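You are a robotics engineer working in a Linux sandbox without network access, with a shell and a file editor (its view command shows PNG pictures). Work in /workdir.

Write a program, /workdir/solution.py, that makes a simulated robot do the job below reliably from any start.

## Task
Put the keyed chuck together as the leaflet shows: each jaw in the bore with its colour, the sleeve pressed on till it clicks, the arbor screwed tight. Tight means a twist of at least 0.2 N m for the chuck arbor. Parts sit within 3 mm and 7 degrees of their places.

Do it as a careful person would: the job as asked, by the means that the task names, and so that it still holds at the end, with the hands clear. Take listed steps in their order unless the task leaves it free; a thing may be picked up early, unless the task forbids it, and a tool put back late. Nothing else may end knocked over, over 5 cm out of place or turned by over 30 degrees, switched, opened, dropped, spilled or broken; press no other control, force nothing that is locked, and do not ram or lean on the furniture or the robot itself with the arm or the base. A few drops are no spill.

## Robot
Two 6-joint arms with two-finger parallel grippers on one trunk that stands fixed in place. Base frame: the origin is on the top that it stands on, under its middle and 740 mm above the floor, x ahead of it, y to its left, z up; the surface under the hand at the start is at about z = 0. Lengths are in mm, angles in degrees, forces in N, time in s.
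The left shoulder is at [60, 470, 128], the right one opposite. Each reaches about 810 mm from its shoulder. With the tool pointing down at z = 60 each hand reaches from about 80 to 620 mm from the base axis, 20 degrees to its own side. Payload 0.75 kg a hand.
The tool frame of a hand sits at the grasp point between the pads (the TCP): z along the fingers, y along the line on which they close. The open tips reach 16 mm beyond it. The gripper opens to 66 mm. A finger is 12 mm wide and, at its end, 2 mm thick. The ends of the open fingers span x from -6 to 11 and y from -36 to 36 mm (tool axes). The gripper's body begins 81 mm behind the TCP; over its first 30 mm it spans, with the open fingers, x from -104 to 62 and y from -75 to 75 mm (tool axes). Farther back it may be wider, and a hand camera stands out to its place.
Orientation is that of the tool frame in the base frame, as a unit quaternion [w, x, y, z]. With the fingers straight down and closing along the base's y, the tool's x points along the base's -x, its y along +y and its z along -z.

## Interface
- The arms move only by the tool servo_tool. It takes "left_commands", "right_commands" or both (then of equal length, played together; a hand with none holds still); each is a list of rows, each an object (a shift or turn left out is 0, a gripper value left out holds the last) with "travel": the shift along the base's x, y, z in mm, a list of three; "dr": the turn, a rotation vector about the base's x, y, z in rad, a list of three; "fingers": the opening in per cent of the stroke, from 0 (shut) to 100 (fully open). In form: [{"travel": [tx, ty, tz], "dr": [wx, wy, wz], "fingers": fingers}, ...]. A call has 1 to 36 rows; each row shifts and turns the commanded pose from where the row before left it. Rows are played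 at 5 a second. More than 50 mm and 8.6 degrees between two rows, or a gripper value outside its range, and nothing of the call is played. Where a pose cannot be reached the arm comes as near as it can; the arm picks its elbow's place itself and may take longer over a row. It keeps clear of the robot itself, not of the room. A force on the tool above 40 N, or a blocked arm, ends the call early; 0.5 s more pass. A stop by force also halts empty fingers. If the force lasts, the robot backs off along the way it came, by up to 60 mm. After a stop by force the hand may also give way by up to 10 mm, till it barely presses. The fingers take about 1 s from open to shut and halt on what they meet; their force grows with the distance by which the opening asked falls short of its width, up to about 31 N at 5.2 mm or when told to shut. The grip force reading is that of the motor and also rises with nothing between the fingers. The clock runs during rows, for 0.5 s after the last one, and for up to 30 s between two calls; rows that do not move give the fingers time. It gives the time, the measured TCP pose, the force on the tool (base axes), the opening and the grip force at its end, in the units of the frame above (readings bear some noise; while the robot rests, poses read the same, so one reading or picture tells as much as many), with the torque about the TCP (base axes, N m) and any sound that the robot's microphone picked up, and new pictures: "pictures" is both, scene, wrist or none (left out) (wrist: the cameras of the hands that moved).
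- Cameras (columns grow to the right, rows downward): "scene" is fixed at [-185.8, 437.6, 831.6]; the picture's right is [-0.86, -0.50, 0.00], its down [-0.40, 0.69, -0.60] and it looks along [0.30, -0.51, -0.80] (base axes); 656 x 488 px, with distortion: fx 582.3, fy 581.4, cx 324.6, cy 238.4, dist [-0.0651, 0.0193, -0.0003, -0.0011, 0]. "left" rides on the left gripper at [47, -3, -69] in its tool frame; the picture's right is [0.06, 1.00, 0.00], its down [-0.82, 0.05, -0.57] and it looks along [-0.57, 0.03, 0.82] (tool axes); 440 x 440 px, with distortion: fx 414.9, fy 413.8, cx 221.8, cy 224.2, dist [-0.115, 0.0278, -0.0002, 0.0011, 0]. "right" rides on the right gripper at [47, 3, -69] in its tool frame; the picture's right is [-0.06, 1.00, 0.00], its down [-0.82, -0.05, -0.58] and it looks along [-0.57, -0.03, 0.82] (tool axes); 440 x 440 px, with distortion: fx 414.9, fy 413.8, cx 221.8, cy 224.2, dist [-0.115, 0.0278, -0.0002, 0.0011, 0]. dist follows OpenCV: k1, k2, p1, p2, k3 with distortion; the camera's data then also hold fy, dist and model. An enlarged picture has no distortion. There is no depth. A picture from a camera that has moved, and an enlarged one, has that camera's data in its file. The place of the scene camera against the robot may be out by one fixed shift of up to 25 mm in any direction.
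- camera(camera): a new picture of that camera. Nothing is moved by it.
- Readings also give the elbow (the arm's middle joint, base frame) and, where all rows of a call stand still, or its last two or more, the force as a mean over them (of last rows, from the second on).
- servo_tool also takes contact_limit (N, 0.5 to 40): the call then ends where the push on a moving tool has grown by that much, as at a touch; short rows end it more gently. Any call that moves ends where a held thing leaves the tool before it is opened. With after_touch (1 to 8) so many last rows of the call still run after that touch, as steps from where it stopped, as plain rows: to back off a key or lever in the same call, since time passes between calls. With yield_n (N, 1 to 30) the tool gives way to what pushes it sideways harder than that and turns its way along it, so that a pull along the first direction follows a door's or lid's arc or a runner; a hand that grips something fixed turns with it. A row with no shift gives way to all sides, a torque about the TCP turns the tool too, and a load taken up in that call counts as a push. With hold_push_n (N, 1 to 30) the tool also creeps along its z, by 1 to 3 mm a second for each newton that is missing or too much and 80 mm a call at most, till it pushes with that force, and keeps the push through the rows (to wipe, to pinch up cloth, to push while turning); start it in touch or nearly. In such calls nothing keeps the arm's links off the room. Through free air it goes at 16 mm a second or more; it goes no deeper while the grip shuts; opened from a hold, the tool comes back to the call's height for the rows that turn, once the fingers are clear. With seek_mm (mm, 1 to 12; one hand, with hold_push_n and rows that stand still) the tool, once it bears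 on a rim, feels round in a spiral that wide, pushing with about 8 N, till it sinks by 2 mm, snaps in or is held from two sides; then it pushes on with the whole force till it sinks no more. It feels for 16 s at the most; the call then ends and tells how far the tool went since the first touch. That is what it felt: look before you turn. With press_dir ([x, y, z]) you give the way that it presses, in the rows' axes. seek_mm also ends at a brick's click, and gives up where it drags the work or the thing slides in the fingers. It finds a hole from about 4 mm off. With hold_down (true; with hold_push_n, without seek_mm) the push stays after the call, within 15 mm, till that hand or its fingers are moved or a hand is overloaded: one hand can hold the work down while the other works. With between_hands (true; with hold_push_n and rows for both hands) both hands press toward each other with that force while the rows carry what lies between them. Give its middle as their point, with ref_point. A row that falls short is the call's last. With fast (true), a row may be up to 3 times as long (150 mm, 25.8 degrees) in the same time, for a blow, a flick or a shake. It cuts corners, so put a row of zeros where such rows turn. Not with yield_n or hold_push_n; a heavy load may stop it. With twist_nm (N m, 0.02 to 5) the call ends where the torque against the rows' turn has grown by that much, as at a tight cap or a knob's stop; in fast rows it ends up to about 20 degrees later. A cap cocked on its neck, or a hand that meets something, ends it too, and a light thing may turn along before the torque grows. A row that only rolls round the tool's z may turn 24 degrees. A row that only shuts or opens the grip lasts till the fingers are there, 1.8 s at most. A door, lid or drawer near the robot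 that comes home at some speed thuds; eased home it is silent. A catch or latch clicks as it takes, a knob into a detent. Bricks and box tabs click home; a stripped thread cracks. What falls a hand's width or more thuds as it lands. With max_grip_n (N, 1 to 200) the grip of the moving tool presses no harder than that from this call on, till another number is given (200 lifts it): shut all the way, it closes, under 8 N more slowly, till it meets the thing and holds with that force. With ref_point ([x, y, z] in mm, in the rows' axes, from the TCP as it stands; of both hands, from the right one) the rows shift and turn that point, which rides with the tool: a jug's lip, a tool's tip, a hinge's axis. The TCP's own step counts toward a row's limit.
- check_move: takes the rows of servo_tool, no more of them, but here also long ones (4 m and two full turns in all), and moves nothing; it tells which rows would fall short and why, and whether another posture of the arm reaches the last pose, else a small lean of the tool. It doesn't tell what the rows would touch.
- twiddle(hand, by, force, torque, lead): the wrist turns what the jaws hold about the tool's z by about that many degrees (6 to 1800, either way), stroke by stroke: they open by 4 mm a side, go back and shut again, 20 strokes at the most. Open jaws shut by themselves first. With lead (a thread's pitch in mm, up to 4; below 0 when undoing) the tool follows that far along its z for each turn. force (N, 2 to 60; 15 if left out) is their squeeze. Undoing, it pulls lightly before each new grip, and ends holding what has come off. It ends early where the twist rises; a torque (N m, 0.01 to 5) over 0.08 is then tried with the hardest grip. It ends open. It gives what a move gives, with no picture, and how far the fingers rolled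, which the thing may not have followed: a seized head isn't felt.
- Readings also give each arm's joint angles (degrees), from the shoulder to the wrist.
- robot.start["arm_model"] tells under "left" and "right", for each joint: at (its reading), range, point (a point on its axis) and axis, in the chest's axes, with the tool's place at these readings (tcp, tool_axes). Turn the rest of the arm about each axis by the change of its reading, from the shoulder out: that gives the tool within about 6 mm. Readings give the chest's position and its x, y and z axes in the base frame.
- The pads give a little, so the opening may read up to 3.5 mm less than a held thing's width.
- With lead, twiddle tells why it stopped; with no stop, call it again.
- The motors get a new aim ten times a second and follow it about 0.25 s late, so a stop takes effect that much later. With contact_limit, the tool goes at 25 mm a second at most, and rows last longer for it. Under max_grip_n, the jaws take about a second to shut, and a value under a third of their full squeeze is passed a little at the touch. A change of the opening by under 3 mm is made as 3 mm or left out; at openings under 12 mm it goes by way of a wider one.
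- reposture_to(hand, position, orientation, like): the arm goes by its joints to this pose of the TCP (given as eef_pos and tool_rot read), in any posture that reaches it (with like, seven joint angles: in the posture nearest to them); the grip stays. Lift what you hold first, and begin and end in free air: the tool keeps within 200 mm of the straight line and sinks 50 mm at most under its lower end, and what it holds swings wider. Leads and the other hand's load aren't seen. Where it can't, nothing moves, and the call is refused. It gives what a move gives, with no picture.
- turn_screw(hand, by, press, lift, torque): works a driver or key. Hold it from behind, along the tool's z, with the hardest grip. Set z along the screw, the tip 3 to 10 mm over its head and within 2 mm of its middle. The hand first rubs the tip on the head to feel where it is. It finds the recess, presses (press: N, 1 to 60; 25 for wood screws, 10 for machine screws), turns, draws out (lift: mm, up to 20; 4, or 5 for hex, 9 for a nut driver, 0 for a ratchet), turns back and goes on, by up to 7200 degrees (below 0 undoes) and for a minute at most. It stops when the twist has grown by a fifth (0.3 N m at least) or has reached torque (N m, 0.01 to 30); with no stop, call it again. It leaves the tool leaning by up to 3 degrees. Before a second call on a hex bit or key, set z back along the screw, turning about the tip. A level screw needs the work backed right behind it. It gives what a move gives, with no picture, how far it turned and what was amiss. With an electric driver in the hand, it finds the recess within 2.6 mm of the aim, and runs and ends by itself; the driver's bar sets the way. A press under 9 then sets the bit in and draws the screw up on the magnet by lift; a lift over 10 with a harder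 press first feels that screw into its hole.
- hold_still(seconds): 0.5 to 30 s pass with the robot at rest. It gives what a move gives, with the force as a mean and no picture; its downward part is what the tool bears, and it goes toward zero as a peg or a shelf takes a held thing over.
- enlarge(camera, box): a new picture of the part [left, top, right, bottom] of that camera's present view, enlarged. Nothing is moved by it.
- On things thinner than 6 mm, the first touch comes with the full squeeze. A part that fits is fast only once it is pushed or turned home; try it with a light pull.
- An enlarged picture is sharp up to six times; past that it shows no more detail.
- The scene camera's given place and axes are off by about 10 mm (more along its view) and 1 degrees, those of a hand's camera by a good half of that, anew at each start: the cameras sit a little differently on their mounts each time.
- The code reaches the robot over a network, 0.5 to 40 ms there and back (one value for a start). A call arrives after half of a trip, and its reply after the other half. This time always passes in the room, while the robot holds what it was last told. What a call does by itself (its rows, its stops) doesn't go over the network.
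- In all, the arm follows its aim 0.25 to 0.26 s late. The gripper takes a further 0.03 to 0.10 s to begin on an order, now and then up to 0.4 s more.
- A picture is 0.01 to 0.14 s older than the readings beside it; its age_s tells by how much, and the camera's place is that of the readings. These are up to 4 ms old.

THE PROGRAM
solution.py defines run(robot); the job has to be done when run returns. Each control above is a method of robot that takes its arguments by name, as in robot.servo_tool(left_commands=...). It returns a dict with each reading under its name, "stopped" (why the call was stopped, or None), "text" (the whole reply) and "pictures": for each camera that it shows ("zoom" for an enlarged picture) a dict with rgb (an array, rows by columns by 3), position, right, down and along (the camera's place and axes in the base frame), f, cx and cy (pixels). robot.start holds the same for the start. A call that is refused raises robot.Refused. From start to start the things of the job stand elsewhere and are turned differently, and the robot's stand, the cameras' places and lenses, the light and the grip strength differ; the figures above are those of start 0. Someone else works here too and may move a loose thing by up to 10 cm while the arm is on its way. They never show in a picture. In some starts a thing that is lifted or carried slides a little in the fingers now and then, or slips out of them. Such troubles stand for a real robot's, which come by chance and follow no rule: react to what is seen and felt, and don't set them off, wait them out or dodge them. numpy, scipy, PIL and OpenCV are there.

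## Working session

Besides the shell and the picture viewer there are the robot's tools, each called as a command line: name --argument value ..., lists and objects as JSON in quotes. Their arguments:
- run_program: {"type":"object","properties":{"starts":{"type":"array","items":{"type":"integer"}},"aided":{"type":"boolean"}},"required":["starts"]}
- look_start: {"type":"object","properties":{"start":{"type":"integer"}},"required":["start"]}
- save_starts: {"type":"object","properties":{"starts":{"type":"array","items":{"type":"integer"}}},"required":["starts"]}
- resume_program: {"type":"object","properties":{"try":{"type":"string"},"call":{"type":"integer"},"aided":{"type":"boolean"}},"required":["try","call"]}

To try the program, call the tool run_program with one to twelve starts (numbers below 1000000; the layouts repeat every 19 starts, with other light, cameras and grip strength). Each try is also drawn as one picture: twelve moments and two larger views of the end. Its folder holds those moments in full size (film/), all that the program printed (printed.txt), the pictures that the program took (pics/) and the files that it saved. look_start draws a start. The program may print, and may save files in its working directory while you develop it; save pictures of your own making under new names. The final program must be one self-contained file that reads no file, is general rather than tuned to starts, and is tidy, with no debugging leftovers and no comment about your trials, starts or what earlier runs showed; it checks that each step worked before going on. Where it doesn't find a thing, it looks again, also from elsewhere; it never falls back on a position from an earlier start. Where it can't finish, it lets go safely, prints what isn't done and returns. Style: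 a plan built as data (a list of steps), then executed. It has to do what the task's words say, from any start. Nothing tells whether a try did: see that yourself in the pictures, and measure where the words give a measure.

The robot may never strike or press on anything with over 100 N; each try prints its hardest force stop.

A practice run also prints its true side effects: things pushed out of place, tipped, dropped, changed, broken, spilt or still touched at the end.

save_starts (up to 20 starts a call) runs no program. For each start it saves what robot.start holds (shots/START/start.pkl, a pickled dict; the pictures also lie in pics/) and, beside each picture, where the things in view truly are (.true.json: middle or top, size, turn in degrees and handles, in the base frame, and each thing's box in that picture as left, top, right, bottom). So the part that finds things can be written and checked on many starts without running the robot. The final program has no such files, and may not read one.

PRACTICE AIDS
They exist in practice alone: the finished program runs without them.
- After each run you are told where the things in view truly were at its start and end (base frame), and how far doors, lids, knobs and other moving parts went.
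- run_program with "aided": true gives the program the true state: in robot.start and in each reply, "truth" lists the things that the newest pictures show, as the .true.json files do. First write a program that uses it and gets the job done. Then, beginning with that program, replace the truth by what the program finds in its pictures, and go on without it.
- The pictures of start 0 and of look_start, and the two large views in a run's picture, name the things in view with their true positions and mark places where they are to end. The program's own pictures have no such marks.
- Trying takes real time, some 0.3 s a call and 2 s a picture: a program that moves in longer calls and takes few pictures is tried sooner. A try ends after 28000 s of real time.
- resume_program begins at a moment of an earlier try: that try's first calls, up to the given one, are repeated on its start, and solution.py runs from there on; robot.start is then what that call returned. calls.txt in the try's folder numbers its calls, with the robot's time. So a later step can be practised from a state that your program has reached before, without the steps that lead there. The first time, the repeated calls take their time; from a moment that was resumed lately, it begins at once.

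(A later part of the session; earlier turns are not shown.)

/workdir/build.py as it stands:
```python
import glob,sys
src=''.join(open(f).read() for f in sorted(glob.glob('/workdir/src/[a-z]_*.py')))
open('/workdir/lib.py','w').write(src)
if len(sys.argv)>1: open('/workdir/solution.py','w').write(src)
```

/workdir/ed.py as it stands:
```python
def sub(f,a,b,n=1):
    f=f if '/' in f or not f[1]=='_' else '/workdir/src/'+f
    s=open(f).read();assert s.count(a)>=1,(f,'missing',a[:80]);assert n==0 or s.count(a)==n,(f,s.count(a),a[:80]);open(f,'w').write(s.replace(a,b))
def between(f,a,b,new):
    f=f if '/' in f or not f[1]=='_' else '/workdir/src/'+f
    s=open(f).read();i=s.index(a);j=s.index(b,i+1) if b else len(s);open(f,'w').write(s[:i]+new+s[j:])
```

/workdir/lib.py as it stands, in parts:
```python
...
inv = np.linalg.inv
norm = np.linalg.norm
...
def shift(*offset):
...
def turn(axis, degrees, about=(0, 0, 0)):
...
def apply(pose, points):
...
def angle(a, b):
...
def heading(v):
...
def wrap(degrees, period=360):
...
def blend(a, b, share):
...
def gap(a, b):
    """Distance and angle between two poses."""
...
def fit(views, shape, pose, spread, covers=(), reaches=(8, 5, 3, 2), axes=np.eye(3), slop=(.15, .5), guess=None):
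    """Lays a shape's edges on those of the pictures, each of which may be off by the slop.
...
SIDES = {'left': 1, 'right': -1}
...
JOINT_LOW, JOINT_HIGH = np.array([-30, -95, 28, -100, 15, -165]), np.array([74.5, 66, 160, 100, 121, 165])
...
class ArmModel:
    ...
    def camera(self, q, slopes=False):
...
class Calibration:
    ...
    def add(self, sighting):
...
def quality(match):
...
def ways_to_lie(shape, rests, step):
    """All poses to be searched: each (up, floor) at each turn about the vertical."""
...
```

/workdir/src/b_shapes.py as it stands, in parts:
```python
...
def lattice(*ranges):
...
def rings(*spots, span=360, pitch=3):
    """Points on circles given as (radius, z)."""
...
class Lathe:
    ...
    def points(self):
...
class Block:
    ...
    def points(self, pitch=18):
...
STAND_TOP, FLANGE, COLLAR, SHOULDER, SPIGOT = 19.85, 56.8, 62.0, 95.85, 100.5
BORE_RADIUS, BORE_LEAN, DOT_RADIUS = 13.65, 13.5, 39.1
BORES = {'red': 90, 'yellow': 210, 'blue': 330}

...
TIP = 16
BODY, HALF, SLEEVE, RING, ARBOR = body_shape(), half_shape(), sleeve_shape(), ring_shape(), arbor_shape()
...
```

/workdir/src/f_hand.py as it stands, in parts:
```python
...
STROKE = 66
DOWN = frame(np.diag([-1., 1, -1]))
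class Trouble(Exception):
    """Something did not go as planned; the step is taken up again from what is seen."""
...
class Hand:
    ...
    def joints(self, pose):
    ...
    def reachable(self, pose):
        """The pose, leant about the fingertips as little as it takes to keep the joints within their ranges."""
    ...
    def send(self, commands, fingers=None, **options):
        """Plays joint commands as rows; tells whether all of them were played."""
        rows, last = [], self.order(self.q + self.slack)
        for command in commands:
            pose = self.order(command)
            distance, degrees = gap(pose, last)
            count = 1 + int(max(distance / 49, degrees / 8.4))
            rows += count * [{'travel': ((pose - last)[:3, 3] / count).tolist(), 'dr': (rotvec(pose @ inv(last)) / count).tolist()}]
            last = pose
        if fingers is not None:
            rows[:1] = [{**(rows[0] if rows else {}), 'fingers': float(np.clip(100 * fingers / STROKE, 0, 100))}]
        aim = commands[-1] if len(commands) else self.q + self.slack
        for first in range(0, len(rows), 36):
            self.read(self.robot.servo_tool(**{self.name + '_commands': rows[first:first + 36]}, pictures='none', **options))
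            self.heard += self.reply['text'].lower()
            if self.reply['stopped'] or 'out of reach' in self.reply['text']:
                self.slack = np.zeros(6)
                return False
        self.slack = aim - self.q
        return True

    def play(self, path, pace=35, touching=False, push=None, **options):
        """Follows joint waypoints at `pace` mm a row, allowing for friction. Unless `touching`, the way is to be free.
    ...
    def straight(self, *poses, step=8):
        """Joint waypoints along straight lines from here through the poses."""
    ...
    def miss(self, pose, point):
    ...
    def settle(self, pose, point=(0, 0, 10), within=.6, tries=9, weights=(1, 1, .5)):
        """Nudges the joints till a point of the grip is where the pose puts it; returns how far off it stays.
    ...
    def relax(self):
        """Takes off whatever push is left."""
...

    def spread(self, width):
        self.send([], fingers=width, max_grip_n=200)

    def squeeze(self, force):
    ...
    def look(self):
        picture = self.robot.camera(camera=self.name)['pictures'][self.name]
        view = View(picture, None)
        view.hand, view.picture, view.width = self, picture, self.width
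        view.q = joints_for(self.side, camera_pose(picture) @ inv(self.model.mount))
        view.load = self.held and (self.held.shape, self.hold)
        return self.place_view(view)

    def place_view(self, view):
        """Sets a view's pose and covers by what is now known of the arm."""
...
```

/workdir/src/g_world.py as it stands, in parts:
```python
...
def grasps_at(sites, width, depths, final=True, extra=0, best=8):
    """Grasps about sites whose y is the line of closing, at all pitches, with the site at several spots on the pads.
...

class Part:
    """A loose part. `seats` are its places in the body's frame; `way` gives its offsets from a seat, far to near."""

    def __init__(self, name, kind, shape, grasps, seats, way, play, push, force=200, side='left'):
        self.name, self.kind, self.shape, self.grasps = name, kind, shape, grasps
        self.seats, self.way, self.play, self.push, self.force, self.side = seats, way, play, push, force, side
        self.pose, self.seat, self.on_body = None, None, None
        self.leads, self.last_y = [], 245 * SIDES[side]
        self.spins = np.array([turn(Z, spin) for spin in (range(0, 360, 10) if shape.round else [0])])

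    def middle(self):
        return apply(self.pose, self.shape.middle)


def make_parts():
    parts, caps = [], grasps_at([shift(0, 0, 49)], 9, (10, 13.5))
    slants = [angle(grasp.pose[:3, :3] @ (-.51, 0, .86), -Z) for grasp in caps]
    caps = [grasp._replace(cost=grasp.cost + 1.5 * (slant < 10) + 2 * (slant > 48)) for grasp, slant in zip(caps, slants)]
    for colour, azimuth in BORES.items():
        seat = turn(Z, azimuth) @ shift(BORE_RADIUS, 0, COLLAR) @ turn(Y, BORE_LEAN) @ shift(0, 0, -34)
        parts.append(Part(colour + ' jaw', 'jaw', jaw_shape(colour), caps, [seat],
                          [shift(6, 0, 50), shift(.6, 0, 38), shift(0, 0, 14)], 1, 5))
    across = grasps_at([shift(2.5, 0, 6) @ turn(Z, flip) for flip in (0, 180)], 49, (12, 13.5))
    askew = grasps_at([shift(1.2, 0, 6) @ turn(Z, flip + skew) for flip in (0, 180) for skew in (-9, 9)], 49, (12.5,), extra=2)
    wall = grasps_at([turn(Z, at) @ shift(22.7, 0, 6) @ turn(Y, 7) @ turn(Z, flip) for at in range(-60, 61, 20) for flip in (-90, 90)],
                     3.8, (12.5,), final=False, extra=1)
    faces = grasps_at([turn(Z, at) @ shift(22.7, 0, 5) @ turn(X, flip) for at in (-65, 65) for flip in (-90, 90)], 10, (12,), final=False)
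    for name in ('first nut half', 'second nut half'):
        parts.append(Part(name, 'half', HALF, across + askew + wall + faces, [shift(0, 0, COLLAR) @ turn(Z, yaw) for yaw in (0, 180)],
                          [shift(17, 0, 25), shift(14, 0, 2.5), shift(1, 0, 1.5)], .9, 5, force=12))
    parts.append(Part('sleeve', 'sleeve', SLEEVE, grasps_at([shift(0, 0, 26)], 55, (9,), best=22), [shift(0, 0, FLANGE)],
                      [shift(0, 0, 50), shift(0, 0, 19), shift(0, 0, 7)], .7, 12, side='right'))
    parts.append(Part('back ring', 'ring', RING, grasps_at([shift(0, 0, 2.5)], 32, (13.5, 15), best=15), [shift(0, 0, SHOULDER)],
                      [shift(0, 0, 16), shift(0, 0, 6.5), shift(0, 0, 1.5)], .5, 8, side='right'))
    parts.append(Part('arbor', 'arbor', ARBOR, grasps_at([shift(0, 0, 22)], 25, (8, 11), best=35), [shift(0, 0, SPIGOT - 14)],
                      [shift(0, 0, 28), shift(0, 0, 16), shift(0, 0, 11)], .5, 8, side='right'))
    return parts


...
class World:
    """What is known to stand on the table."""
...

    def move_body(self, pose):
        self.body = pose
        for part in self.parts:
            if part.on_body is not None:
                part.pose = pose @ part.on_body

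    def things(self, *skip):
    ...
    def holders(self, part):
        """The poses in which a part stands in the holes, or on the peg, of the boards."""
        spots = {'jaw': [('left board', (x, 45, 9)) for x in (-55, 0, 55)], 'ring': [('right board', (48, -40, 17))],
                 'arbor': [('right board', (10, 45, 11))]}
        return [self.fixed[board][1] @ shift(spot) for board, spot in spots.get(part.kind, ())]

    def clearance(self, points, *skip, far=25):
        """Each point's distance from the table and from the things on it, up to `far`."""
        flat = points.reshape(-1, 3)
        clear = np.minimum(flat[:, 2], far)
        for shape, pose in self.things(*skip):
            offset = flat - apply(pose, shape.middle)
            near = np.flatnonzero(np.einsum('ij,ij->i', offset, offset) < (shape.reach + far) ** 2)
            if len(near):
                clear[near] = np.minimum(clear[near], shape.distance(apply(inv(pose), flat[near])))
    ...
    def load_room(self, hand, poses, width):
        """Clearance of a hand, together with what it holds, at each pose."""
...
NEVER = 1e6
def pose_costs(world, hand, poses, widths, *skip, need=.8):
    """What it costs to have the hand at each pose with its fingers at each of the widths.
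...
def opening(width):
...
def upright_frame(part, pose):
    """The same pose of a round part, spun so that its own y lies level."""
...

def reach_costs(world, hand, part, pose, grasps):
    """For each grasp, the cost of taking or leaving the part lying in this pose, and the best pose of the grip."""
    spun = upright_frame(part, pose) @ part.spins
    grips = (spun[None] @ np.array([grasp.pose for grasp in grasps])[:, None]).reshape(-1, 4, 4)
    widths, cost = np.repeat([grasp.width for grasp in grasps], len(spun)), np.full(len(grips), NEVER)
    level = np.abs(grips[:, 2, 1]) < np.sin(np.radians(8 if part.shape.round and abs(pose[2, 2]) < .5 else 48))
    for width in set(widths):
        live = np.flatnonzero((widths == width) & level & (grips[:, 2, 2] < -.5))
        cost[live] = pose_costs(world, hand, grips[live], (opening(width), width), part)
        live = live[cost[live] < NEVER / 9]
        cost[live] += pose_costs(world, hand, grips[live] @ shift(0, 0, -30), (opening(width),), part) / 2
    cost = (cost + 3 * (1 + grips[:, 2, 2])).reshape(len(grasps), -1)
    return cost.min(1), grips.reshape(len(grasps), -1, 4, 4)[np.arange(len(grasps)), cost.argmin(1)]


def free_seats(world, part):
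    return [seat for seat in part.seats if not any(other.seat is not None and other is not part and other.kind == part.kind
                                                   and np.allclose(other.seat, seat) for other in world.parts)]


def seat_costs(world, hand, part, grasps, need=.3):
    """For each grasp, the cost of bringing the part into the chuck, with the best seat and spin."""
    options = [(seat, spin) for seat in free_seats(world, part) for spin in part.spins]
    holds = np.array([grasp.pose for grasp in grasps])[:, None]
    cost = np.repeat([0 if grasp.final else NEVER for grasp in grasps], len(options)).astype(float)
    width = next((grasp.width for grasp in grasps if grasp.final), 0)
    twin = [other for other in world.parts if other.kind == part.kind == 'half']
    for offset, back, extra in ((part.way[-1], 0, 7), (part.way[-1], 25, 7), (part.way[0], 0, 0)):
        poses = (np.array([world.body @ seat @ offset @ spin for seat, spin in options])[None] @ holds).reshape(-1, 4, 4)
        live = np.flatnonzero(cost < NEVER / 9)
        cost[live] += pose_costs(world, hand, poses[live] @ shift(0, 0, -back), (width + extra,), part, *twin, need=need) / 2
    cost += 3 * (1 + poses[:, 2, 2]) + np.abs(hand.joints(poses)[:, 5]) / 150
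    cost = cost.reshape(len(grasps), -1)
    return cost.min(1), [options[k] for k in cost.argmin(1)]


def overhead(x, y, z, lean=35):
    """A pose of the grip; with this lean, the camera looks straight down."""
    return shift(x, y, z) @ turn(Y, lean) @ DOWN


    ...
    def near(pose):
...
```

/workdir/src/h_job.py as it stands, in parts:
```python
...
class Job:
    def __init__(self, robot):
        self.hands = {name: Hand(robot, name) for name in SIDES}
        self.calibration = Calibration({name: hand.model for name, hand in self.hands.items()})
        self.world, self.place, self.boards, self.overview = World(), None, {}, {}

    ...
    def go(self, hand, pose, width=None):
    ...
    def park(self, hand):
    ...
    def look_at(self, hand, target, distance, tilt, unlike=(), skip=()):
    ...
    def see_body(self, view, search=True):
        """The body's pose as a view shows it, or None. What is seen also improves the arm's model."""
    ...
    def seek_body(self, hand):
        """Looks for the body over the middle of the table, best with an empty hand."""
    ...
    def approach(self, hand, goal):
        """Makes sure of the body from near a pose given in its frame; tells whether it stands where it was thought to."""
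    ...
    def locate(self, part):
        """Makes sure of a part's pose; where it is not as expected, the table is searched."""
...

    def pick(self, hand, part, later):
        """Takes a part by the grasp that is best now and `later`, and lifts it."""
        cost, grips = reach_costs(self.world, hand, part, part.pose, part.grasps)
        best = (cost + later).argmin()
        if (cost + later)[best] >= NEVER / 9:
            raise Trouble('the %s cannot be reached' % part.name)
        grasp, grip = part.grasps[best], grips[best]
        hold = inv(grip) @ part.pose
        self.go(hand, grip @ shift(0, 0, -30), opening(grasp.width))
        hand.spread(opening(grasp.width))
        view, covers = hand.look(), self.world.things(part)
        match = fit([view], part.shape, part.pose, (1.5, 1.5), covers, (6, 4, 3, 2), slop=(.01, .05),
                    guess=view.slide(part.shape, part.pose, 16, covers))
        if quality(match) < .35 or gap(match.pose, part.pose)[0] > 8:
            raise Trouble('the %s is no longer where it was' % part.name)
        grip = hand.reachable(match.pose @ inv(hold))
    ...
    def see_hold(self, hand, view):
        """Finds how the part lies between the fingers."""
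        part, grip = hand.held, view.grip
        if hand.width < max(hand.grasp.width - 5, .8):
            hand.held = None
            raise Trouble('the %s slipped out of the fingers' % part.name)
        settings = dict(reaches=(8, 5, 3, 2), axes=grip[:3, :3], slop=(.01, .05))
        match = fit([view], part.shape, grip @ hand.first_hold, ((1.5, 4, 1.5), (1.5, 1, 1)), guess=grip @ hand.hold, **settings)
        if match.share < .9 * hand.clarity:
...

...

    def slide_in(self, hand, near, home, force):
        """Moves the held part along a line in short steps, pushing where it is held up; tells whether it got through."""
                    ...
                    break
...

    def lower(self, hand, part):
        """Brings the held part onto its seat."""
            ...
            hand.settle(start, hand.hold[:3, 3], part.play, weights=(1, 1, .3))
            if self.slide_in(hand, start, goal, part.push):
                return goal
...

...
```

resume_program --try "039_start12" --call 554 --aided true

```text
start 12: the program ran to its end; ended at 1039 s after 27 calls; force stops 0; side effects: none; picture: runs/040_start12/film.png
truly, at the start (base frame, mm): chuck body on its stand middle [188.0, 10.0, 50.0], turned -9.0 degrees; red chuck jaw middle [210.0, 253.0, 36.0], turned -83.0 degrees; yellow chuck jaw middle [217.0, 198.0, 36.0], turned -83.0 degrees; blue chuck jaw middle [223.0, 143.0, 36.0], turned -83.0 degrees; split nut half middle [98.0, 167.0, 14.0], turned -23.0 degrees; split nut half middle [131.0, 289.0, 11.0], turned 112.0 degrees; back ring middle [116.0, -224.0, 20.0], turned -92.0 degrees; knurled sleeve middle [175.0, -118.0, 28.0], turned 173.0 degrees; chuck arbor middle [216.0, -288.0, 14.0], turned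 -97.0 degrees; chuck leaflet middle [401.0, -13.0, 133.0], turned -92.0 degrees; jaw board middle [172.0, 193.0, 16.0], turned -83.0 degrees; sleeve board middle [158.0, -178.0, 13.0], turned -92.0 degrees
truly, at the end (base frame, mm): chuck body on its stand middle [188.0, 10.0, 50.0], turned -9.0 degrees; back ring middle [188.0, 9.0, 99.0], turned 14.0 degrees; knurled sleeve middle [188.0, 10.0, 76.0], turned -79.0 degrees; chuck arbor middle [188.0, 10.0, 120.0], turned -75.0 degrees; chuck leaflet middle [401.0, -13.0, 133.0], turned -92.0 degrees; jaw board middle [172.0, 193.0, 16.0], turned -83.0 degrees; sleeve board middle [157.0, -178.0, 13.0], turned -92.0 degrees
```

```bash
cd /workdir && W=200 ./o 040 | grep -v 'stops so far\|squeezed\|settle' | tail -52
```

```text
runs/040_start12
[559 1020s] 70 [185.9   8.  117.8] lean1@156 y152 T [0.15, 0.21, 0.01] [188.0, 10.0, 120.0] [87.0, 153.0] -43.00 [-9.0] 24.90 30.10
[561 1022s] 50 [186.    8.1 117.8] lean1@151 y133 T [-0.09, 0.15, 0.19] [188.0, 10.0, 120.0] [87.0, 153.0] -62.00 [-9.0] 25.00 30.40
[563 1023s] 40 [185.6   7.8 117.8] lean1@136 y123 T [0.41, 0.14, 0.17] [188.0, 10.0, 120.0] [87.0, 153.0] -67.00 [-9.0] 24.90 30.00
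[565 1025s] 30 [185.4   7.9 118. ] lean1@132 y113 T [0.49, 0.17, 0.21] [188.0, 10.0, 120.0] [87.0, 153.0] -68.00 [-9.0] 24.40 30.10
[567 1027s] 20 [185.3   8.  118. ] lean1@135 y104 T [0.2, 0.27, 0.42] [188.0, 10.0, 120.0] [87.0, 153.0] -72.00 [-9.0] 24.50 30.20
[569 1029s] 10 [185.5   8.2 118.1] lean1@125 y94 T [-0.3, 0.19, 0.36] [188.0, 10.0, 120.0] [87.0, 153.0] -74.00 [-9.0] 24.90 29.40
[571 1030s] 0 [186.1   8.3 118.2] lean1@125 y83 T [0.41, 0.14, 0.14] [188.0, 10.0, 120.0] [87.0, 153.0] -74.00 [-9.0] 24.70 30.10
[573 1032s] -10 [187.5   7.8 118.4] lean1@128 y74 T [0.46, -0.13, 0.39] [188.0, 10.0, 120.0] [87.0, 153.0] -74.00 [-9.0] 24.40 30.50
[575 1034s] -20 [187.6   7.6 118.6] lean1@116 y64 T [0.0, -0.12, 0.43] [188.0, 10.0, 120.0] [87.0, 153.0] -75.00 [-9.0] 24.90 29.80
[577 1036s] -40 [185.4   9.1 118.6] lean1@116 y44 T [-0.4, 0.12, 0.35] [188.0, 10.0, 120.0] [87.0, 153.0] -75.00 [-9.0] 24.40 29.90
[579 1038s] -60 [185.6  10.6 119. ] lean1@122 y24 T [0.24, -0.09, 0.21] [188.0, 10.0, 120.0] [87.0, 153.0] -75.00 [-9.0] 24.80 29.80
[581 1039s] open [184.7  10.8 119.3] lean1@111 y22 T [-0.15, -0.1, 0.03] [188.0, 10.0, 120.0] [87.0, 153.0] -75.00 [-9.0] 37.80 0.20
[581 1039s] end real 145.15 cpu 1.46
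```

```bash
cd /workdir && grep -h '!!' runs/039_start12/out.txt | head -3
python - <<'E'
from ed import *
# ---- hand
sub('f_hand.py',"""        picture = self.robot.camera(camera=self.name)['pictures'][self.name]
""","""        reply = self.robot.camera(camera=self.name)
        picture, self.heard = reply['pictures'][self.name], self.heard + reply['text'].lower()
""")
sub('f_hand.py',"""    def spread(self""","""    def lost_hold(self):
        return self.width < max(self.grasp.width - 5, .8)

    def spread(self""")
# ---- world
between('g_world.py',"class Part:","def make_parts",'''class Part:
    """A loose part. `seats` are its places in the body's frame; `way` gives its offsets from a seat, far to near.

    It is aimed to within `play`, pushed in with `push`, and may stop `short` of the way's end.
    """

    def __init__(self, name, kind, shape, grasps, seats, way, play, push, short=2, force=200, side='left'):
        self.name, self.kind, self.shape, self.grasps, self.seats, self.way = name, kind, shape, grasps, seats, way
        self.play, self.push, self.short, self.force, self.side = play, push, short, force, side
        self.pose, self.seat, self.on_body = None, None, None
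        self.leads, self.last_y = [], 245 * SIDES[side]
        self.spins = np.array([turn(Z, spin) for spin in (range(0, 360, 10) if shape.round else [0])])

    def middle(self):
        return apply(self.pose, self.shape.middle)

    def astray(self):
        """How far the part is from its seat, in mm and degrees."""
        off = inv(self.seat) @ self.on_body
        return norm(apply(off, self.shape.middle) - self.shape.middle), angle(off[:3, 2], Z) if self.shape.round else gap(off, np.eye(4))[1]


def nut_seats(yaw):
    return [shift(0, 0, COLLAR) @ turn(Z, yaw + side) for side in (0, 180)]


''')
sub('g_world.py',"shift(0, 0, 14)], 1, 5))","shift(0, 0, 14)], 1, 5, short=7))")
sub('g_world.py',"[shift(0, 0, COLLAR) @ turn(Z, yaw) for yaw in (0, 180)],","nut_seats(0),")
sub('g_world.py',"""[shift(0, 0, SPIGOT - 14)],
                      [shift(0, 0, 28), shift(0, 0, 16), shift(0, 0, 11)], .5, 8,""","""[shift(0, 0, SPIGOT - 13.7)],
                      [shift(0, 0, 28), shift(0, 0, 16.5), shift(0, 0, 7.5)], .5, 6,""")
sub('g_world.py',"grasps_at([shift(0, 0, 22)], 25, (8, 11), best=35)","grasps_at([shift(0, 0, 22)], 26, (8, 11), best=35)")
sub('g_world.py',"""    def move_body(self""","""    def part(self, name):
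        return next(part for part in self.parts if part.name == name)

    def halves(self):
        return [part for part in self.parts if part.kind == 'half']

    def move_body(self""")
sub('g_world.py',"""        return [self.fixed[board][1] @ shift(spot) for board, spot in spots.get(part.kind, ())]
""","""        return [self.fixed[board][1] @ shift(spot) for board, spot in spots.get(part.kind, ())]

    def free_spot(self, side, part):
        \"\"\"A flat place on one side, on the table or on a board, with as much room round it as can be had.\"\"\"
        spots = lattice(np.arange(130, 291, 10), side * np.arange(120, 381, 10), (0, 9))
        ground, air = rings((1, 3), (14, 3), (26, 3), (36, 3), pitch=9), rings((20, 26), (40, 26), (60, 26), pitch=14)
        flat = np.abs(self.clearance(spots[:, None] + ground, part) - 3).max(1) < 1
        room = self.clearance(spots[:, None] + air, part).min(1)
        return spots[(100 * flat + np.minimum(room, 17) - norm(spots - (205, 260 * side, 0), axis=1) / 15).argmax()]
""")
between('g_world.py',"def reach_costs(","def free_seats",'''def reach_costs(world, hand, part, pose, grasps, need=.8):
    """For each grasp, the cost of taking or leaving the part lying in this pose, and the best pose of the grip."""
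    spun = upright_frame(part, pose) @ part.spins
    grips = (spun[None] @ np.array([grasp.pose for grasp in grasps])[:, None]).reshape(-1, 4, 4)
    widths, cost = np.repeat([grasp.width for grasp in grasps], len(spun)), np.full(len(grips), NEVER)
    for width in set(widths):
        live = np.flatnonzero((widths == width) & (np.abs(grips[:, 2, 1]) < .75) & (grips[:, 2, 2] < -.5))
        cost[live] = pose_costs(world, hand, grips[live], (opening(width), width), part, need=need)
        live = live[cost[live] < NEVER / 9]
        cost[live] += pose_costs(world, hand, grips[live] @ shift(0, 0, -30), (opening(width),), part, need=need) / 2
    cost = (cost + 3 * (1 + grips[:, 2, 2]) + 4 * grips[:, 2, 1] ** 2).reshape(len(grasps), -1)
    return cost.min(1), grips.reshape(len(grasps), -1, 4, 4)[np.arange(len(grasps)), cost.argmin(1)]


''')
sub('g_world.py',"    twin = [other for other in world.parts if other.kind == part.kind == 'half']\n","    twin = world.halves() if part.kind == 'half' else []\n")
sub('g_world.py',"def overhead(",'''def choose_nut_seats(world, hands):
    """Turns the split of the nut from its place as little as it takes for the hands to bring both halves."""
    half, options = copy.copy(world.halves()[0]), []
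    grasps = [grasp for grasp in half.grasps if grasp.final and grasp.pose[2, 2] < -.75]
    for yaw in (0, 15, -15, 30, -30, 45, -45, 60, -60):
        if options and min(options)[0] < abs(yaw) / 6 + 3:
            break
        cost = abs(yaw) / 6
        for seat in nut_seats(yaw):
            half.seats = [seat]
            cost += (seat_costs(world, hands[half.side], half, grasps)[0] + [grasp.cost for grasp in grasps]).min()
        options.append((cost, yaw))
    for half in world.halves():
        half.seats = nut_seats(min(options)[1])


def resting_places(world, hand, part):
    """Poses in which a part can be laid down on the hand's side of the table."""
    ups = {'jaw': [X], 'half': [Z, -X], 'sleeve': [Z, X], 'ring': [Z], 'arbor': [X]}[part.kind]
    spot = world.free_spot(hand.side, part)
    poses = sum(ways_to_lie(part.shape, [(up, 0) for up in ups], 30), [])
    return [shift(spot - apply(pose, part.shape.middle) * (1, 1, 0)) @ pose for pose in poses]


Move = collections.namedtuple('Move', 'cost hand grasp grip rest')


def best_move(world, hands, part):
    """How to take a part next: for the chuck at once or, where that is awkward, to be laid down at `rest` first."""
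    detour, grasps, moves, able = 7, part.grasps, [], []
    own = np.array([grasp.cost for grasp in grasps])
    for hand in hands:
        now, grips = reach_costs(world, hand, part, part.pose, grasps)
        if now.min() < NEVER / 9:
            now, later = now + own + 3 * (hand.side * part.middle()[1] < 0), seat_costs(world, hand, part, grasps)[0]
            k = (now + later).argmin()
            moves.append(Move((now + later)[k], hand, grasps[k], grips[k], None))
            able.append((hand, now, grips, later))
    for hand, now, grips, later in able:
        if min(move.cost for move in moves) < min(now) + min(own + later) + detour:
            break
        rests = resting_places(world, hand, part)
        reach = np.array([reach_costs(world, hand, part, rest, grasps)[0] for rest in rests])
        value = (reach + own + later).min(1)
        for _ in range(2):
            value = np.minimum(value, (reach + own + (reach + value[:, None]).min(0)).min(1) + detour)
        total = now + reach + value[:, None] + detour
        j, k = np.unravel_index(total.argmin(), total.shape)
        moves.append(Move(total[j, k], hand, grasps[k], grips[k], rests[j]))
    moves = [move for move in moves if move.cost < NEVER / 9]
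    if not moves:
        raise Trouble('no hand can bring the %s to its place' % part.name)
    return min(moves, key=lambda move: move.cost)


def best_orbit(world, hands, centre, depth, widths, skip, sweeps, bias=np.zeros_like):
    """The hand, and its grips from first to last in the frame of `centre`, for turning something about that frame's z.

    `sweeps` lists turns in degrees with what each costs; `bias` gives the cost of beginning at each azimuth.
    """
    azimuths, leans, options = np.arange(0, 360, 5), np.arange(-40, 41, 5), []

    def grip(azimuth, lean):
        return turn(Z, azimuth) @ turn(Y, lean) @ DOWN @ shift(0, 0, -depth)

    poses = centre @ np.array([grip(azimuth, lean) for lean, azimuth in lattice(leans, azimuths)])
    for name, hand in hands.items():
        cost = (pose_costs(world, hand, poses, widths, *skip, need=.2) + 5 * (1 + poses[:, 2, 2])
                + pose_costs(world, hand, poses @ shift(0, 0, -25), widths[:1], *skip, need=.2) / 2).reshape(len(leans), -1)
        for sweep, extra in sweeps:
            steps = np.int32(np.sign(sweep)) * np.arange(2 + int(abs(sweep) / 5 - .1))
            total = np.max([np.roll(cost, -step, 1) for step in steps], 0) + bias(azimuths) + extra + (hand.side * hand.pose[1, 3] > 370)
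            i, k = np.unravel_index(total.argmin(), total.shape)
            options.append((total[i, k], name, leans[i], azimuths[k], sweep))
    cost, name, lean, azimuth, sweep = min(options)
    if cost >= NEVER / 9:
        raise Trouble('no hand can turn round the chuck')
    return hands[name], np.array([grip(azimuth + gone, lean) for gone in np.linspace(0, sweep, 2 + int(abs(sweep) / 7.5))])


def overhead(''')
# ---- job
sub('h_job.py',"self.world, self.place, self.boards, self.overview = World(), None, {}, {}","self.world, self.place, self.boards, self.overview, self.done = World(), None, {}, {}, set()")
between('h_job.py',"    def pick(self","        hold = inv(grip) @ part.pose",'''    def pick(self, hand, part, grasp, grip):
        """Takes a part and lifts it."""
''')
sub('h_job.py',"        if hand.width < max(hand.grasp.width - 5, .8):\n            hand.held = None\n","        if hand.lost_hold():\n")
sub('h_job.py',"def slide_in(self, hand, near, home, force):","def slide_in(self, hand, near, home, force, short=2):")
sub('h_job.py',"""            else:
                return False
        hand.relax()
        return True
""","""            else:
                break
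        through = hand.miss(home, point) @ way < short
        hand.relax()
        return through
""")
between('h_job.py',"            if self.slide_in(hand, start, goal, part.push):",None,'''            if self.slide_in(hand, start, goal, part.push, part.short):
                return
        raise Trouble('the %s does not go into its place' % part.name)

    def let_go(self, hand):
        part, pose = hand.held, hand.pose @ hand.hold
        hand.spread(min(hand.grasp.width + 7, STROKE))
        hand.held, part.pose = None, pose
        self.withdraw(hand)

    def withdraw(self, hand):
        """Draws the fingers back along themselves, as far as the arm reaches."""
        path = [np.clip(q, JOINT_LOW - 1, JOINT_HIGH + 1) for q in hand.straight(hand.pose @ shift(0, 0, -30))]
        hand.play(path, pace=10)

    def set_down(self, hand, rests):
        """Lays the held part down in the best of these poses."""
        part, world = hand.held, self.world
        options = [reach_costs(world, hand, part, rest, [hand.grasp._replace(pose=inv(hand.hold))], -1.4) for rest in rests]
        cost, grip = min(((cost[0], grips[0]) for cost, grips in options), key=lambda option: option[0])
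        if cost >= NEVER / 9:
            raise Trouble('the %s cannot be laid down as it is held' % part.name)
        rest = grip @ hand.hold
        lift = shift(0, 0, 30 if part.kind in ('jaw', 'arbor') and rest[2, 2] > .9 else 14)
        self.go(hand, hand.reachable(lift @ grip))
        self.see_hold(hand, hand.look())
        grip = hand.reachable(rest @ inv(hand.hold))
        hand.settle(hand.reachable(lift @ grip), hand.hold[:3, 3], 1.2)
        self.slide_in(hand, hand.pose, shift(0, 0, -1) @ grip, 3)
        self.let_go(hand)
        part.pose = rest

    def install(self, name):
        """Brings a loose part onto its seat, by way of other resting places if need be, and makes sure of it there."""
        world, part = self.world, self.world.part(name)
        if part.on_body is None or not self.seated(part):
            if part.kind == 'half' and all(half.on_body is None for half in world.halves()):
                choose_nut_seats(world, self.hands)
            for _ in range(4):
                if part.on_body is None:
                    self.locate(part)
                move = best_move(world, self.hands.values(), part)
                self.pick(move.hand, part, move.grasp, move.grip)
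                if move.rest is None:
                    break
                self.set_down(move.hand, [move.rest])
            else:
                raise Trouble('the %s does not come to lie so that it can be fitted' % name)
            self.lower(move.hand, part)
            part.on_body = part.seat
            self.let_go(move.hand)
            if not self.seated(part):
                raise Trouble('the %s does not sit in its place' % name)

    # ------------------------------------------------------------ work at the chuck

    def hand_at_chuck(self):
        return min(self.hands.values(), key=lambda hand: norm(hand.pose[:3, 3] - self.world.body[:3, 3]))

    def inspect(self, *parts):
        """Finds how parts sit on the chuck; one that is not there has to be fetched anew."""
        world, hand, views = self.world, self.hand_at_chuck(), []
        world.move_body(world.body)
        for tilt in (24, 40):
            target = np.mean([apply(part.pose, part.shape.points[part.shape.points[:, 2].argmax()] * Z + part.shape.middle * X) for part in parts], 0)
            views.append(self.look_at(hand, target, 155, tilt, views, [part.shape for part in parts]))
            if self.see_body(views[-1]) is None:
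                self.seek_body(hand)
                raise Trouble('the chuck body was not where it had been')
        views = [hand.place_view(view) for view in views]
        for part in parts:
            offsets = [blend(np.eye(4), part.way[1], share) @ turn(Z, yaw) for share in np.arange(0, .9, .1 + .1 * (part.kind != 'jaw'))
                       for yaw in ((0,) if part.shape.round else (0, -12, 12))]
            guesses = [part.pose] + [world.body @ part.seat @ offset for offset in offsets]
            match = max((fit(views, part.shape, guess, (4, 2.5), world.things(part), (6, 4, 3, 2)) for guess in guesses), key=quality)
            part.pose, part.on_body = match.pose, inv(world.body) @ match.pose
            if quality(match) < .3:
                part.pose, part.on_body, part.seat, part.last_y = None, None, None, world.body[1, 3]
                self.done.discard(part.name)
                raise Trouble('the %s is not on the chuck' % part.name)

    def seated(self, part):
        """Whether a part sits well enough for the next step; a jaw or the ring that hangs is pressed down."""
        distance, degrees = {'jaw': (2.5, 7), 'half': (9, 20), 'sleeve': (11, 8), 'ring': (1.8, 5), 'arbor': (10, 7)}[part.kind]
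        for _ in range(2):
            self.inspect(part)
            if part.astray()[0] < distance and part.astray()[1] < degrees:
                if part.kind in ('jaw', 'ring'):
                    part.on_body = part.seat
                return True
            if part.kind not in ('jaw', 'ring') or part.astray()[1] > 12 or norm((inv(part.seat) @ part.on_body)[:2, 3]) > 3:
                break
            self.press(part, 2 if part.kind == 'jaw' else 22, 8)
        return False

    def come_to(self, hand, pose, width):
        """Brings the empty fingers to a pose in the body's frame; returns the body's pose as it shows from there."""
        for _ in range(3):
            before = self.world.body
            self.go(hand, before @ pose @ shift(0, 0, -25), width)
            hand.spread(width)
            body = self.see_body(hand.look())
            if body is None and not self.approach(hand, pose @ shift(0, 0, -25)):
                continue
            if gap(self.world.body, before)[0] < 5 and gap(self.world.body, before)[1] < 4:
                if body is None:
                    body = self.world.body
                    self.go(hand, body @ pose @ shift(0, 0, -25))
                hand.play(hand.straight(body @ pose), pace=6)
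                hand.settle(body @ pose, within=1, weights=(1, 1, .7))
                return body
        raise Trouble('the chuck body does not keep still')

    def press(self, part, width, force):
        """Pushes on the top of a part on the chuck with both fingertips, ever harder, till it snaps or the force is reached."""
        world, hand = self.world, self.hand_at_chuck()
        top = part.on_body @ shift(0, 0, part.shape.points[:, 2].max() + 6)
        poses = np.array([top @ turn(Z, spin) @ turn(Y, lean) @ DOWN @ shift(np.clip(-lean / 3, -5, 5), 0, -TIP)
                          for spin, lean in lattice(range(0, 360, 15), range(-40, 41, 5))])
        cost = 3 * (1 + poses[:, 2, 2]) + np.abs(hand.joints(world.body @ poses) - hand.q).max(1) / 90
        for offset in (shift(-10 * top[:3, 2]) @ poses, poses @ shift(0, 0, -25)):
            cost += pose_costs(world, hand, world.body @ offset, (width,), part, need=-1)
        if cost.min() >= NEVER / 9:
            raise Trouble('the %s cannot be pressed' % part.name)
        body = self.come_to(hand, poses[cost.argmin()], width)
        pose, way, hand.heard = body @ poses[cost.argmin()], -(body @ top)[:3, 2], ''
        for push in np.r_[4, 4, 4, 4, np.arange(8, force + 1, 4)]:
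            goal = shift(way * (-hand.miss(pose, TIP * Z) @ way)) @ pose
            if not hand.play([hand.joints(goal)], touching=True, push=(push * way, TIP * Z)) or 'snap' in hand.heard:
                break
        hand.relax()
        hand.play(hand.straight(pose), pace=6)
        return 'snap' in hand.heard

    def close_nut(self):
        """Squeezes the halves together round the jaws and turns their split to where the leaflet shows it."""
        world, halves = self.world, self.world.halves()
        for attempt in range(6):
            self.inspect(*halves)
            for half in halves:
                if angle(half.on_body[:3, 2], Z) > 8 or half.on_body[2, 3] > COLLAR + 3:
                    self.done.discard(half.name)
                    raise Trouble('the %s does not lie on the collar' % half.name)
            yaws = wrap(np.array([heading(half.on_body[:3, 0]) for half in halves]), 180)
            yaw = yaws[0] + wrap(yaws[1] - yaws[0], 180) / 2
            apart = norm(halves[0].on_body[:2, 3] - halves[1].on_body[:2, 3])
            if attempt and abs(yaw) < 2.5 + attempt / 2 and apart < 1.6 + attempt / 4:
                for half in halves:
                    half.on_body = half.seat
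                return
            sweep = -yaw * (abs(yaw) > 1.5)
            centre = shift(0, 0, COLLAR + 6) @ turn(Z, yaw)
            hand, grips = best_orbit(world, self.hands, world.body @ centre, 12.5, (STROKE, 52), halves, [(sweep, 0), (sweep / 2, 5), (0, 20)],
                                     lambda azimuths: (wrap(azimuths - 90, 180) / 25) ** 2 + NEVER * (np.abs(wrap(azimuths - 90, 180)) > 52))
            body = self.come_to(hand, centre @ grips[0], STROKE)
            hand.squeeze(10)
            if sweep:
                hand.play([hand.joints(body @ centre @ grip) for grip in grips[1:]], pace=20, touching=True, twist_nm=.4)
                hand.relax()
            hand.spread(62)
            self.withdraw(hand)
            turned = heading((inv(body @ centre @ grips[0]) @ hand.pose @ inv(inv(centre @ grips[0])) )[:3, 0]) * 0 + heading((grips[-1] @ inv(grips[0]))[:3, 0])
            for half in halves:
                half.on_body = half.seat = min(nut_seats(yaw + turned), key=lambda seat: gap(seat, turn(Z, turned) @ half.on_body)[1])
                half.seats = nut_seats(yaw + turned)
        raise Trouble('the nut does not close')

    def click_sleeve(self):
        """Presses the sleeve on till it clicks."""
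        sleeve = self.world.part('sleeve')
        clicked = any('snap' in hand.heard for hand in self.hands.values())
        for _ in range(3):
            clicked = clicked or self.press(sleeve, 38, 32)
            self.inspect(sleeve)
            if clicked:
                break
        if sleeve.astray()[0] > 2.5:
            self.done.discard(sleeve.name)
            raise Trouble('the sleeve does not go home')
        if not clicked:
            print('the sleeve was pressed fully down, but no click was heard')
        sleeve.on_body = sleeve.seat

    def screw(self, turns):
        """Turns the arbor in, stroke by stroke, by so many turns or till it resists twice running; tells whether it did."""
        world, arbor, stops = self.world, self.world.part('arbor'), 0
        height = arbor.on_body[2, 3]
        hand, grips = best_orbit(world, self.hands, world.body @ shift(0, 0, height + 22), 9, (38, 26), [arbor],
                                 [(-sweep, 600 / sweep) for sweep in range(40, 171, 10)])
        sweep = abs(wrap(heading((grips[0] @ inv(grips[-1]))[:3, 0])))
        axis = self.come_to(hand, shift(0, 0, height + 22) @ grips[0], 38)
        for stroke in range(1 + int(turns * 360 / sweep)):
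            if stroke % 5 == 4 or stops:
                view = hand.look()
                match = fit([view], ARBOR, axis @ shift(0, 0, height), (.3, (2, 2, .7)), world.things(arbor), slop=(.01, .05))
                if quality(match) > .3:
                    axis = shift(*(match.pose - axis)[:2, 3], 0) @ axis
            poses = axis @ shift(0, 0, height + 22) @ grips
            hand.settle(poses[0], (0, 0, 9), 1.4, weights=(1, 1, .3))
            hand.squeeze(200)
            if not 22 < hand.width < 28:
                raise Trouble('the fingers did not close properly on the arbor')
            path = [hand.joints(pose) for pose in poses]
            hand.play(path[1:], pace=42, touching=True, push=(-3 * Z, 9 * Z), twist_nm=.33)
            stops = stops + 1 if 'twist' in (hand.reply['stopped'] or '') else 0
            reached = int(np.argmin([gap(pose, hand.pose)[1] for pose in poses]))
            height = max(height - PITCH * sweep / 360 * reached / (len(poses) - 1), arbor.seat[2, 3])
            hand.spread(38)
            hand.play(path[:max(reached, 1)][::-1], pace=42)
            if stops == 2:
                break
        arbor.on_body = shift(0, 0, height)
        world.move_body(world.body)
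        self.withdraw(hand)
        return stops == 2

    def tighten_arbor(self):
        """Screws the arbor down till it resists, or till the fingers have slipped on it at their hardest grip."""
        arbor = self.world.part('arbor')
        for _ in range(5):
            before = max(arbor.on_body[2, 3] - arbor.seat[2, 3], 0)
            resisted = self.screw(before / PITCH + 1.3)
            self.inspect(arbor)
            if arbor.astray()[1] > 7:
                self.done.discard(arbor.name)
                raise Trouble('the arbor stands askew')
            if arbor.on_body[2, 3] - arbor.seat[2, 3] < 1.5 and (resisted or before < 1.5):
                return
        raise Trouble('the arbor does not screw in')

    # ------------------------------------------------------------ after trouble

    def recover(self):
        """Leaves both hands empty and free, with what they held laid down."""
        for hand in self.hands.values():
            hand.relax()
            part = hand.held
            if part and hand.lost_hold():
                hand.held, part.seat, part.last_y = None, None, hand.pose[1, 3]
            elif part:
                part.seat = None
                self.put_away(hand)
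            elif hand.reply[hand.name + '_grip_force'] > 4:
                hand.spread(min(hand.width + 12, STROKE))

    def put_away(self, hand):
        """Lays the held part down wherever it can go: in a holder, flat, or else just as it is held."""
        world, part = self.world, hand.held
        pose = hand.pose @ hand.hold
        if norm(pose[:2, 3] - world.body[:2, 3]) < 40 and world.load_room(hand, hand.pose[None], hand.width)[0] < 5:
            self.slide_in(hand, hand.pose, hand.reachable(shift(25 * pose[:3, 2]) @ hand.pose), 6)
        taken = [other.pose for other in world.parts if other.pose is not None]
        holders = [holder for holder in world.holders(part) if all(gap(holder, other)[0] > 15 for other in taken)]
        try:
            self.set_down(hand, holders[:3 * (part.kind == 'jaw')] + resting_places(world, hand, part))
        except Trouble:
            if hand.held is None or hand.lost_hold():
                raise
            spot = world.free_spot(hand.side, part)
            poses = [turn(Y, lean) @ DOWN @ hand.hold for lean in range(-40, 41, 20)]
            self.set_down(hand, [shift(spot - (*apply(pose, part.shape.middle)[:2], apply(pose, part.shape.points)[:, 2].min())) @ pose for pose in poses])


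# ---------------------------------------------------------------- the plan

Step = collections.namedtuple('Step', 'name action arguments', defaults=[()])

PLAN = [
    Step('survey of the table', Job.survey),
    Step('search for the parts', Job.find_parts),
    *(Step(name, Job.install, [name]) for name in ('red jaw', 'yellow jaw', 'blue jaw', 'first nut half', 'second nut half')),
    Step('closing of the nut', Job.close_nut),
    Step('sleeve', Job.install, ['sleeve']),
    Step('click of the sleeve', Job.click_sleeve),
    Step('back ring', Job.install, ['back ring']),
    Step('arbor', Job.install, ['arbor']),
    Step('tightening of the arbor', Job.tighten_arbor),
]
TRIES = 7


def execute(job, robot):
    """Works off the plan; after trouble, it goes on with the first step that is not, or no longer, done."""
    setbacks = collections.Counter()
    while len(job.done) < len(PLAN) and max(setbacks.values(), default=0) < TRIES:
        step = next(step for step in PLAN if step.name not in job.done)
        try:
            step.action(job, *step.arguments)
            job.done.add(step.name)
        except (Trouble, robot.Refused) as trouble:
            print('%s: %s' % (step.name, trouble))
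            setbacks[step.name] += 1
            for _ in range(3):
                with contextlib.suppress(Trouble, robot.Refused):
                    job.recover()
                    break


def run(robot):
    job = Job(robot)
    execute(job, robot)
    for hand in job.hands.values():
        with contextlib.suppress(Trouble, robot.Refused):
            if hand.held:
                job.let_go(hand)
            job.park(hand)
    missing = [step.name for step in PLAN if step.name not in job.done]
    print('not done: ' + ', '.join(missing) if missing else 'the chuck is assembled')
''')
sub('h_job.py',"heading((inv(body @ centre @ grips[0]) @ hand.pose @ inv(inv(centre @ grips[0])) )[:3, 0]) * 0 + ","")
sub('b_shapes.py',"BORES = {","PITCH = 1\nBORES = {")
E
python build.py; python -c "import lib"
```

```text
[497 848s]   !!  stops so far: 5, the hardest at 62 N
[498 852s]   !!  stops so far: 5, the hardest at 62 N
[499 853s]   !!  stops so far: 5, the hardest at 62 N
```

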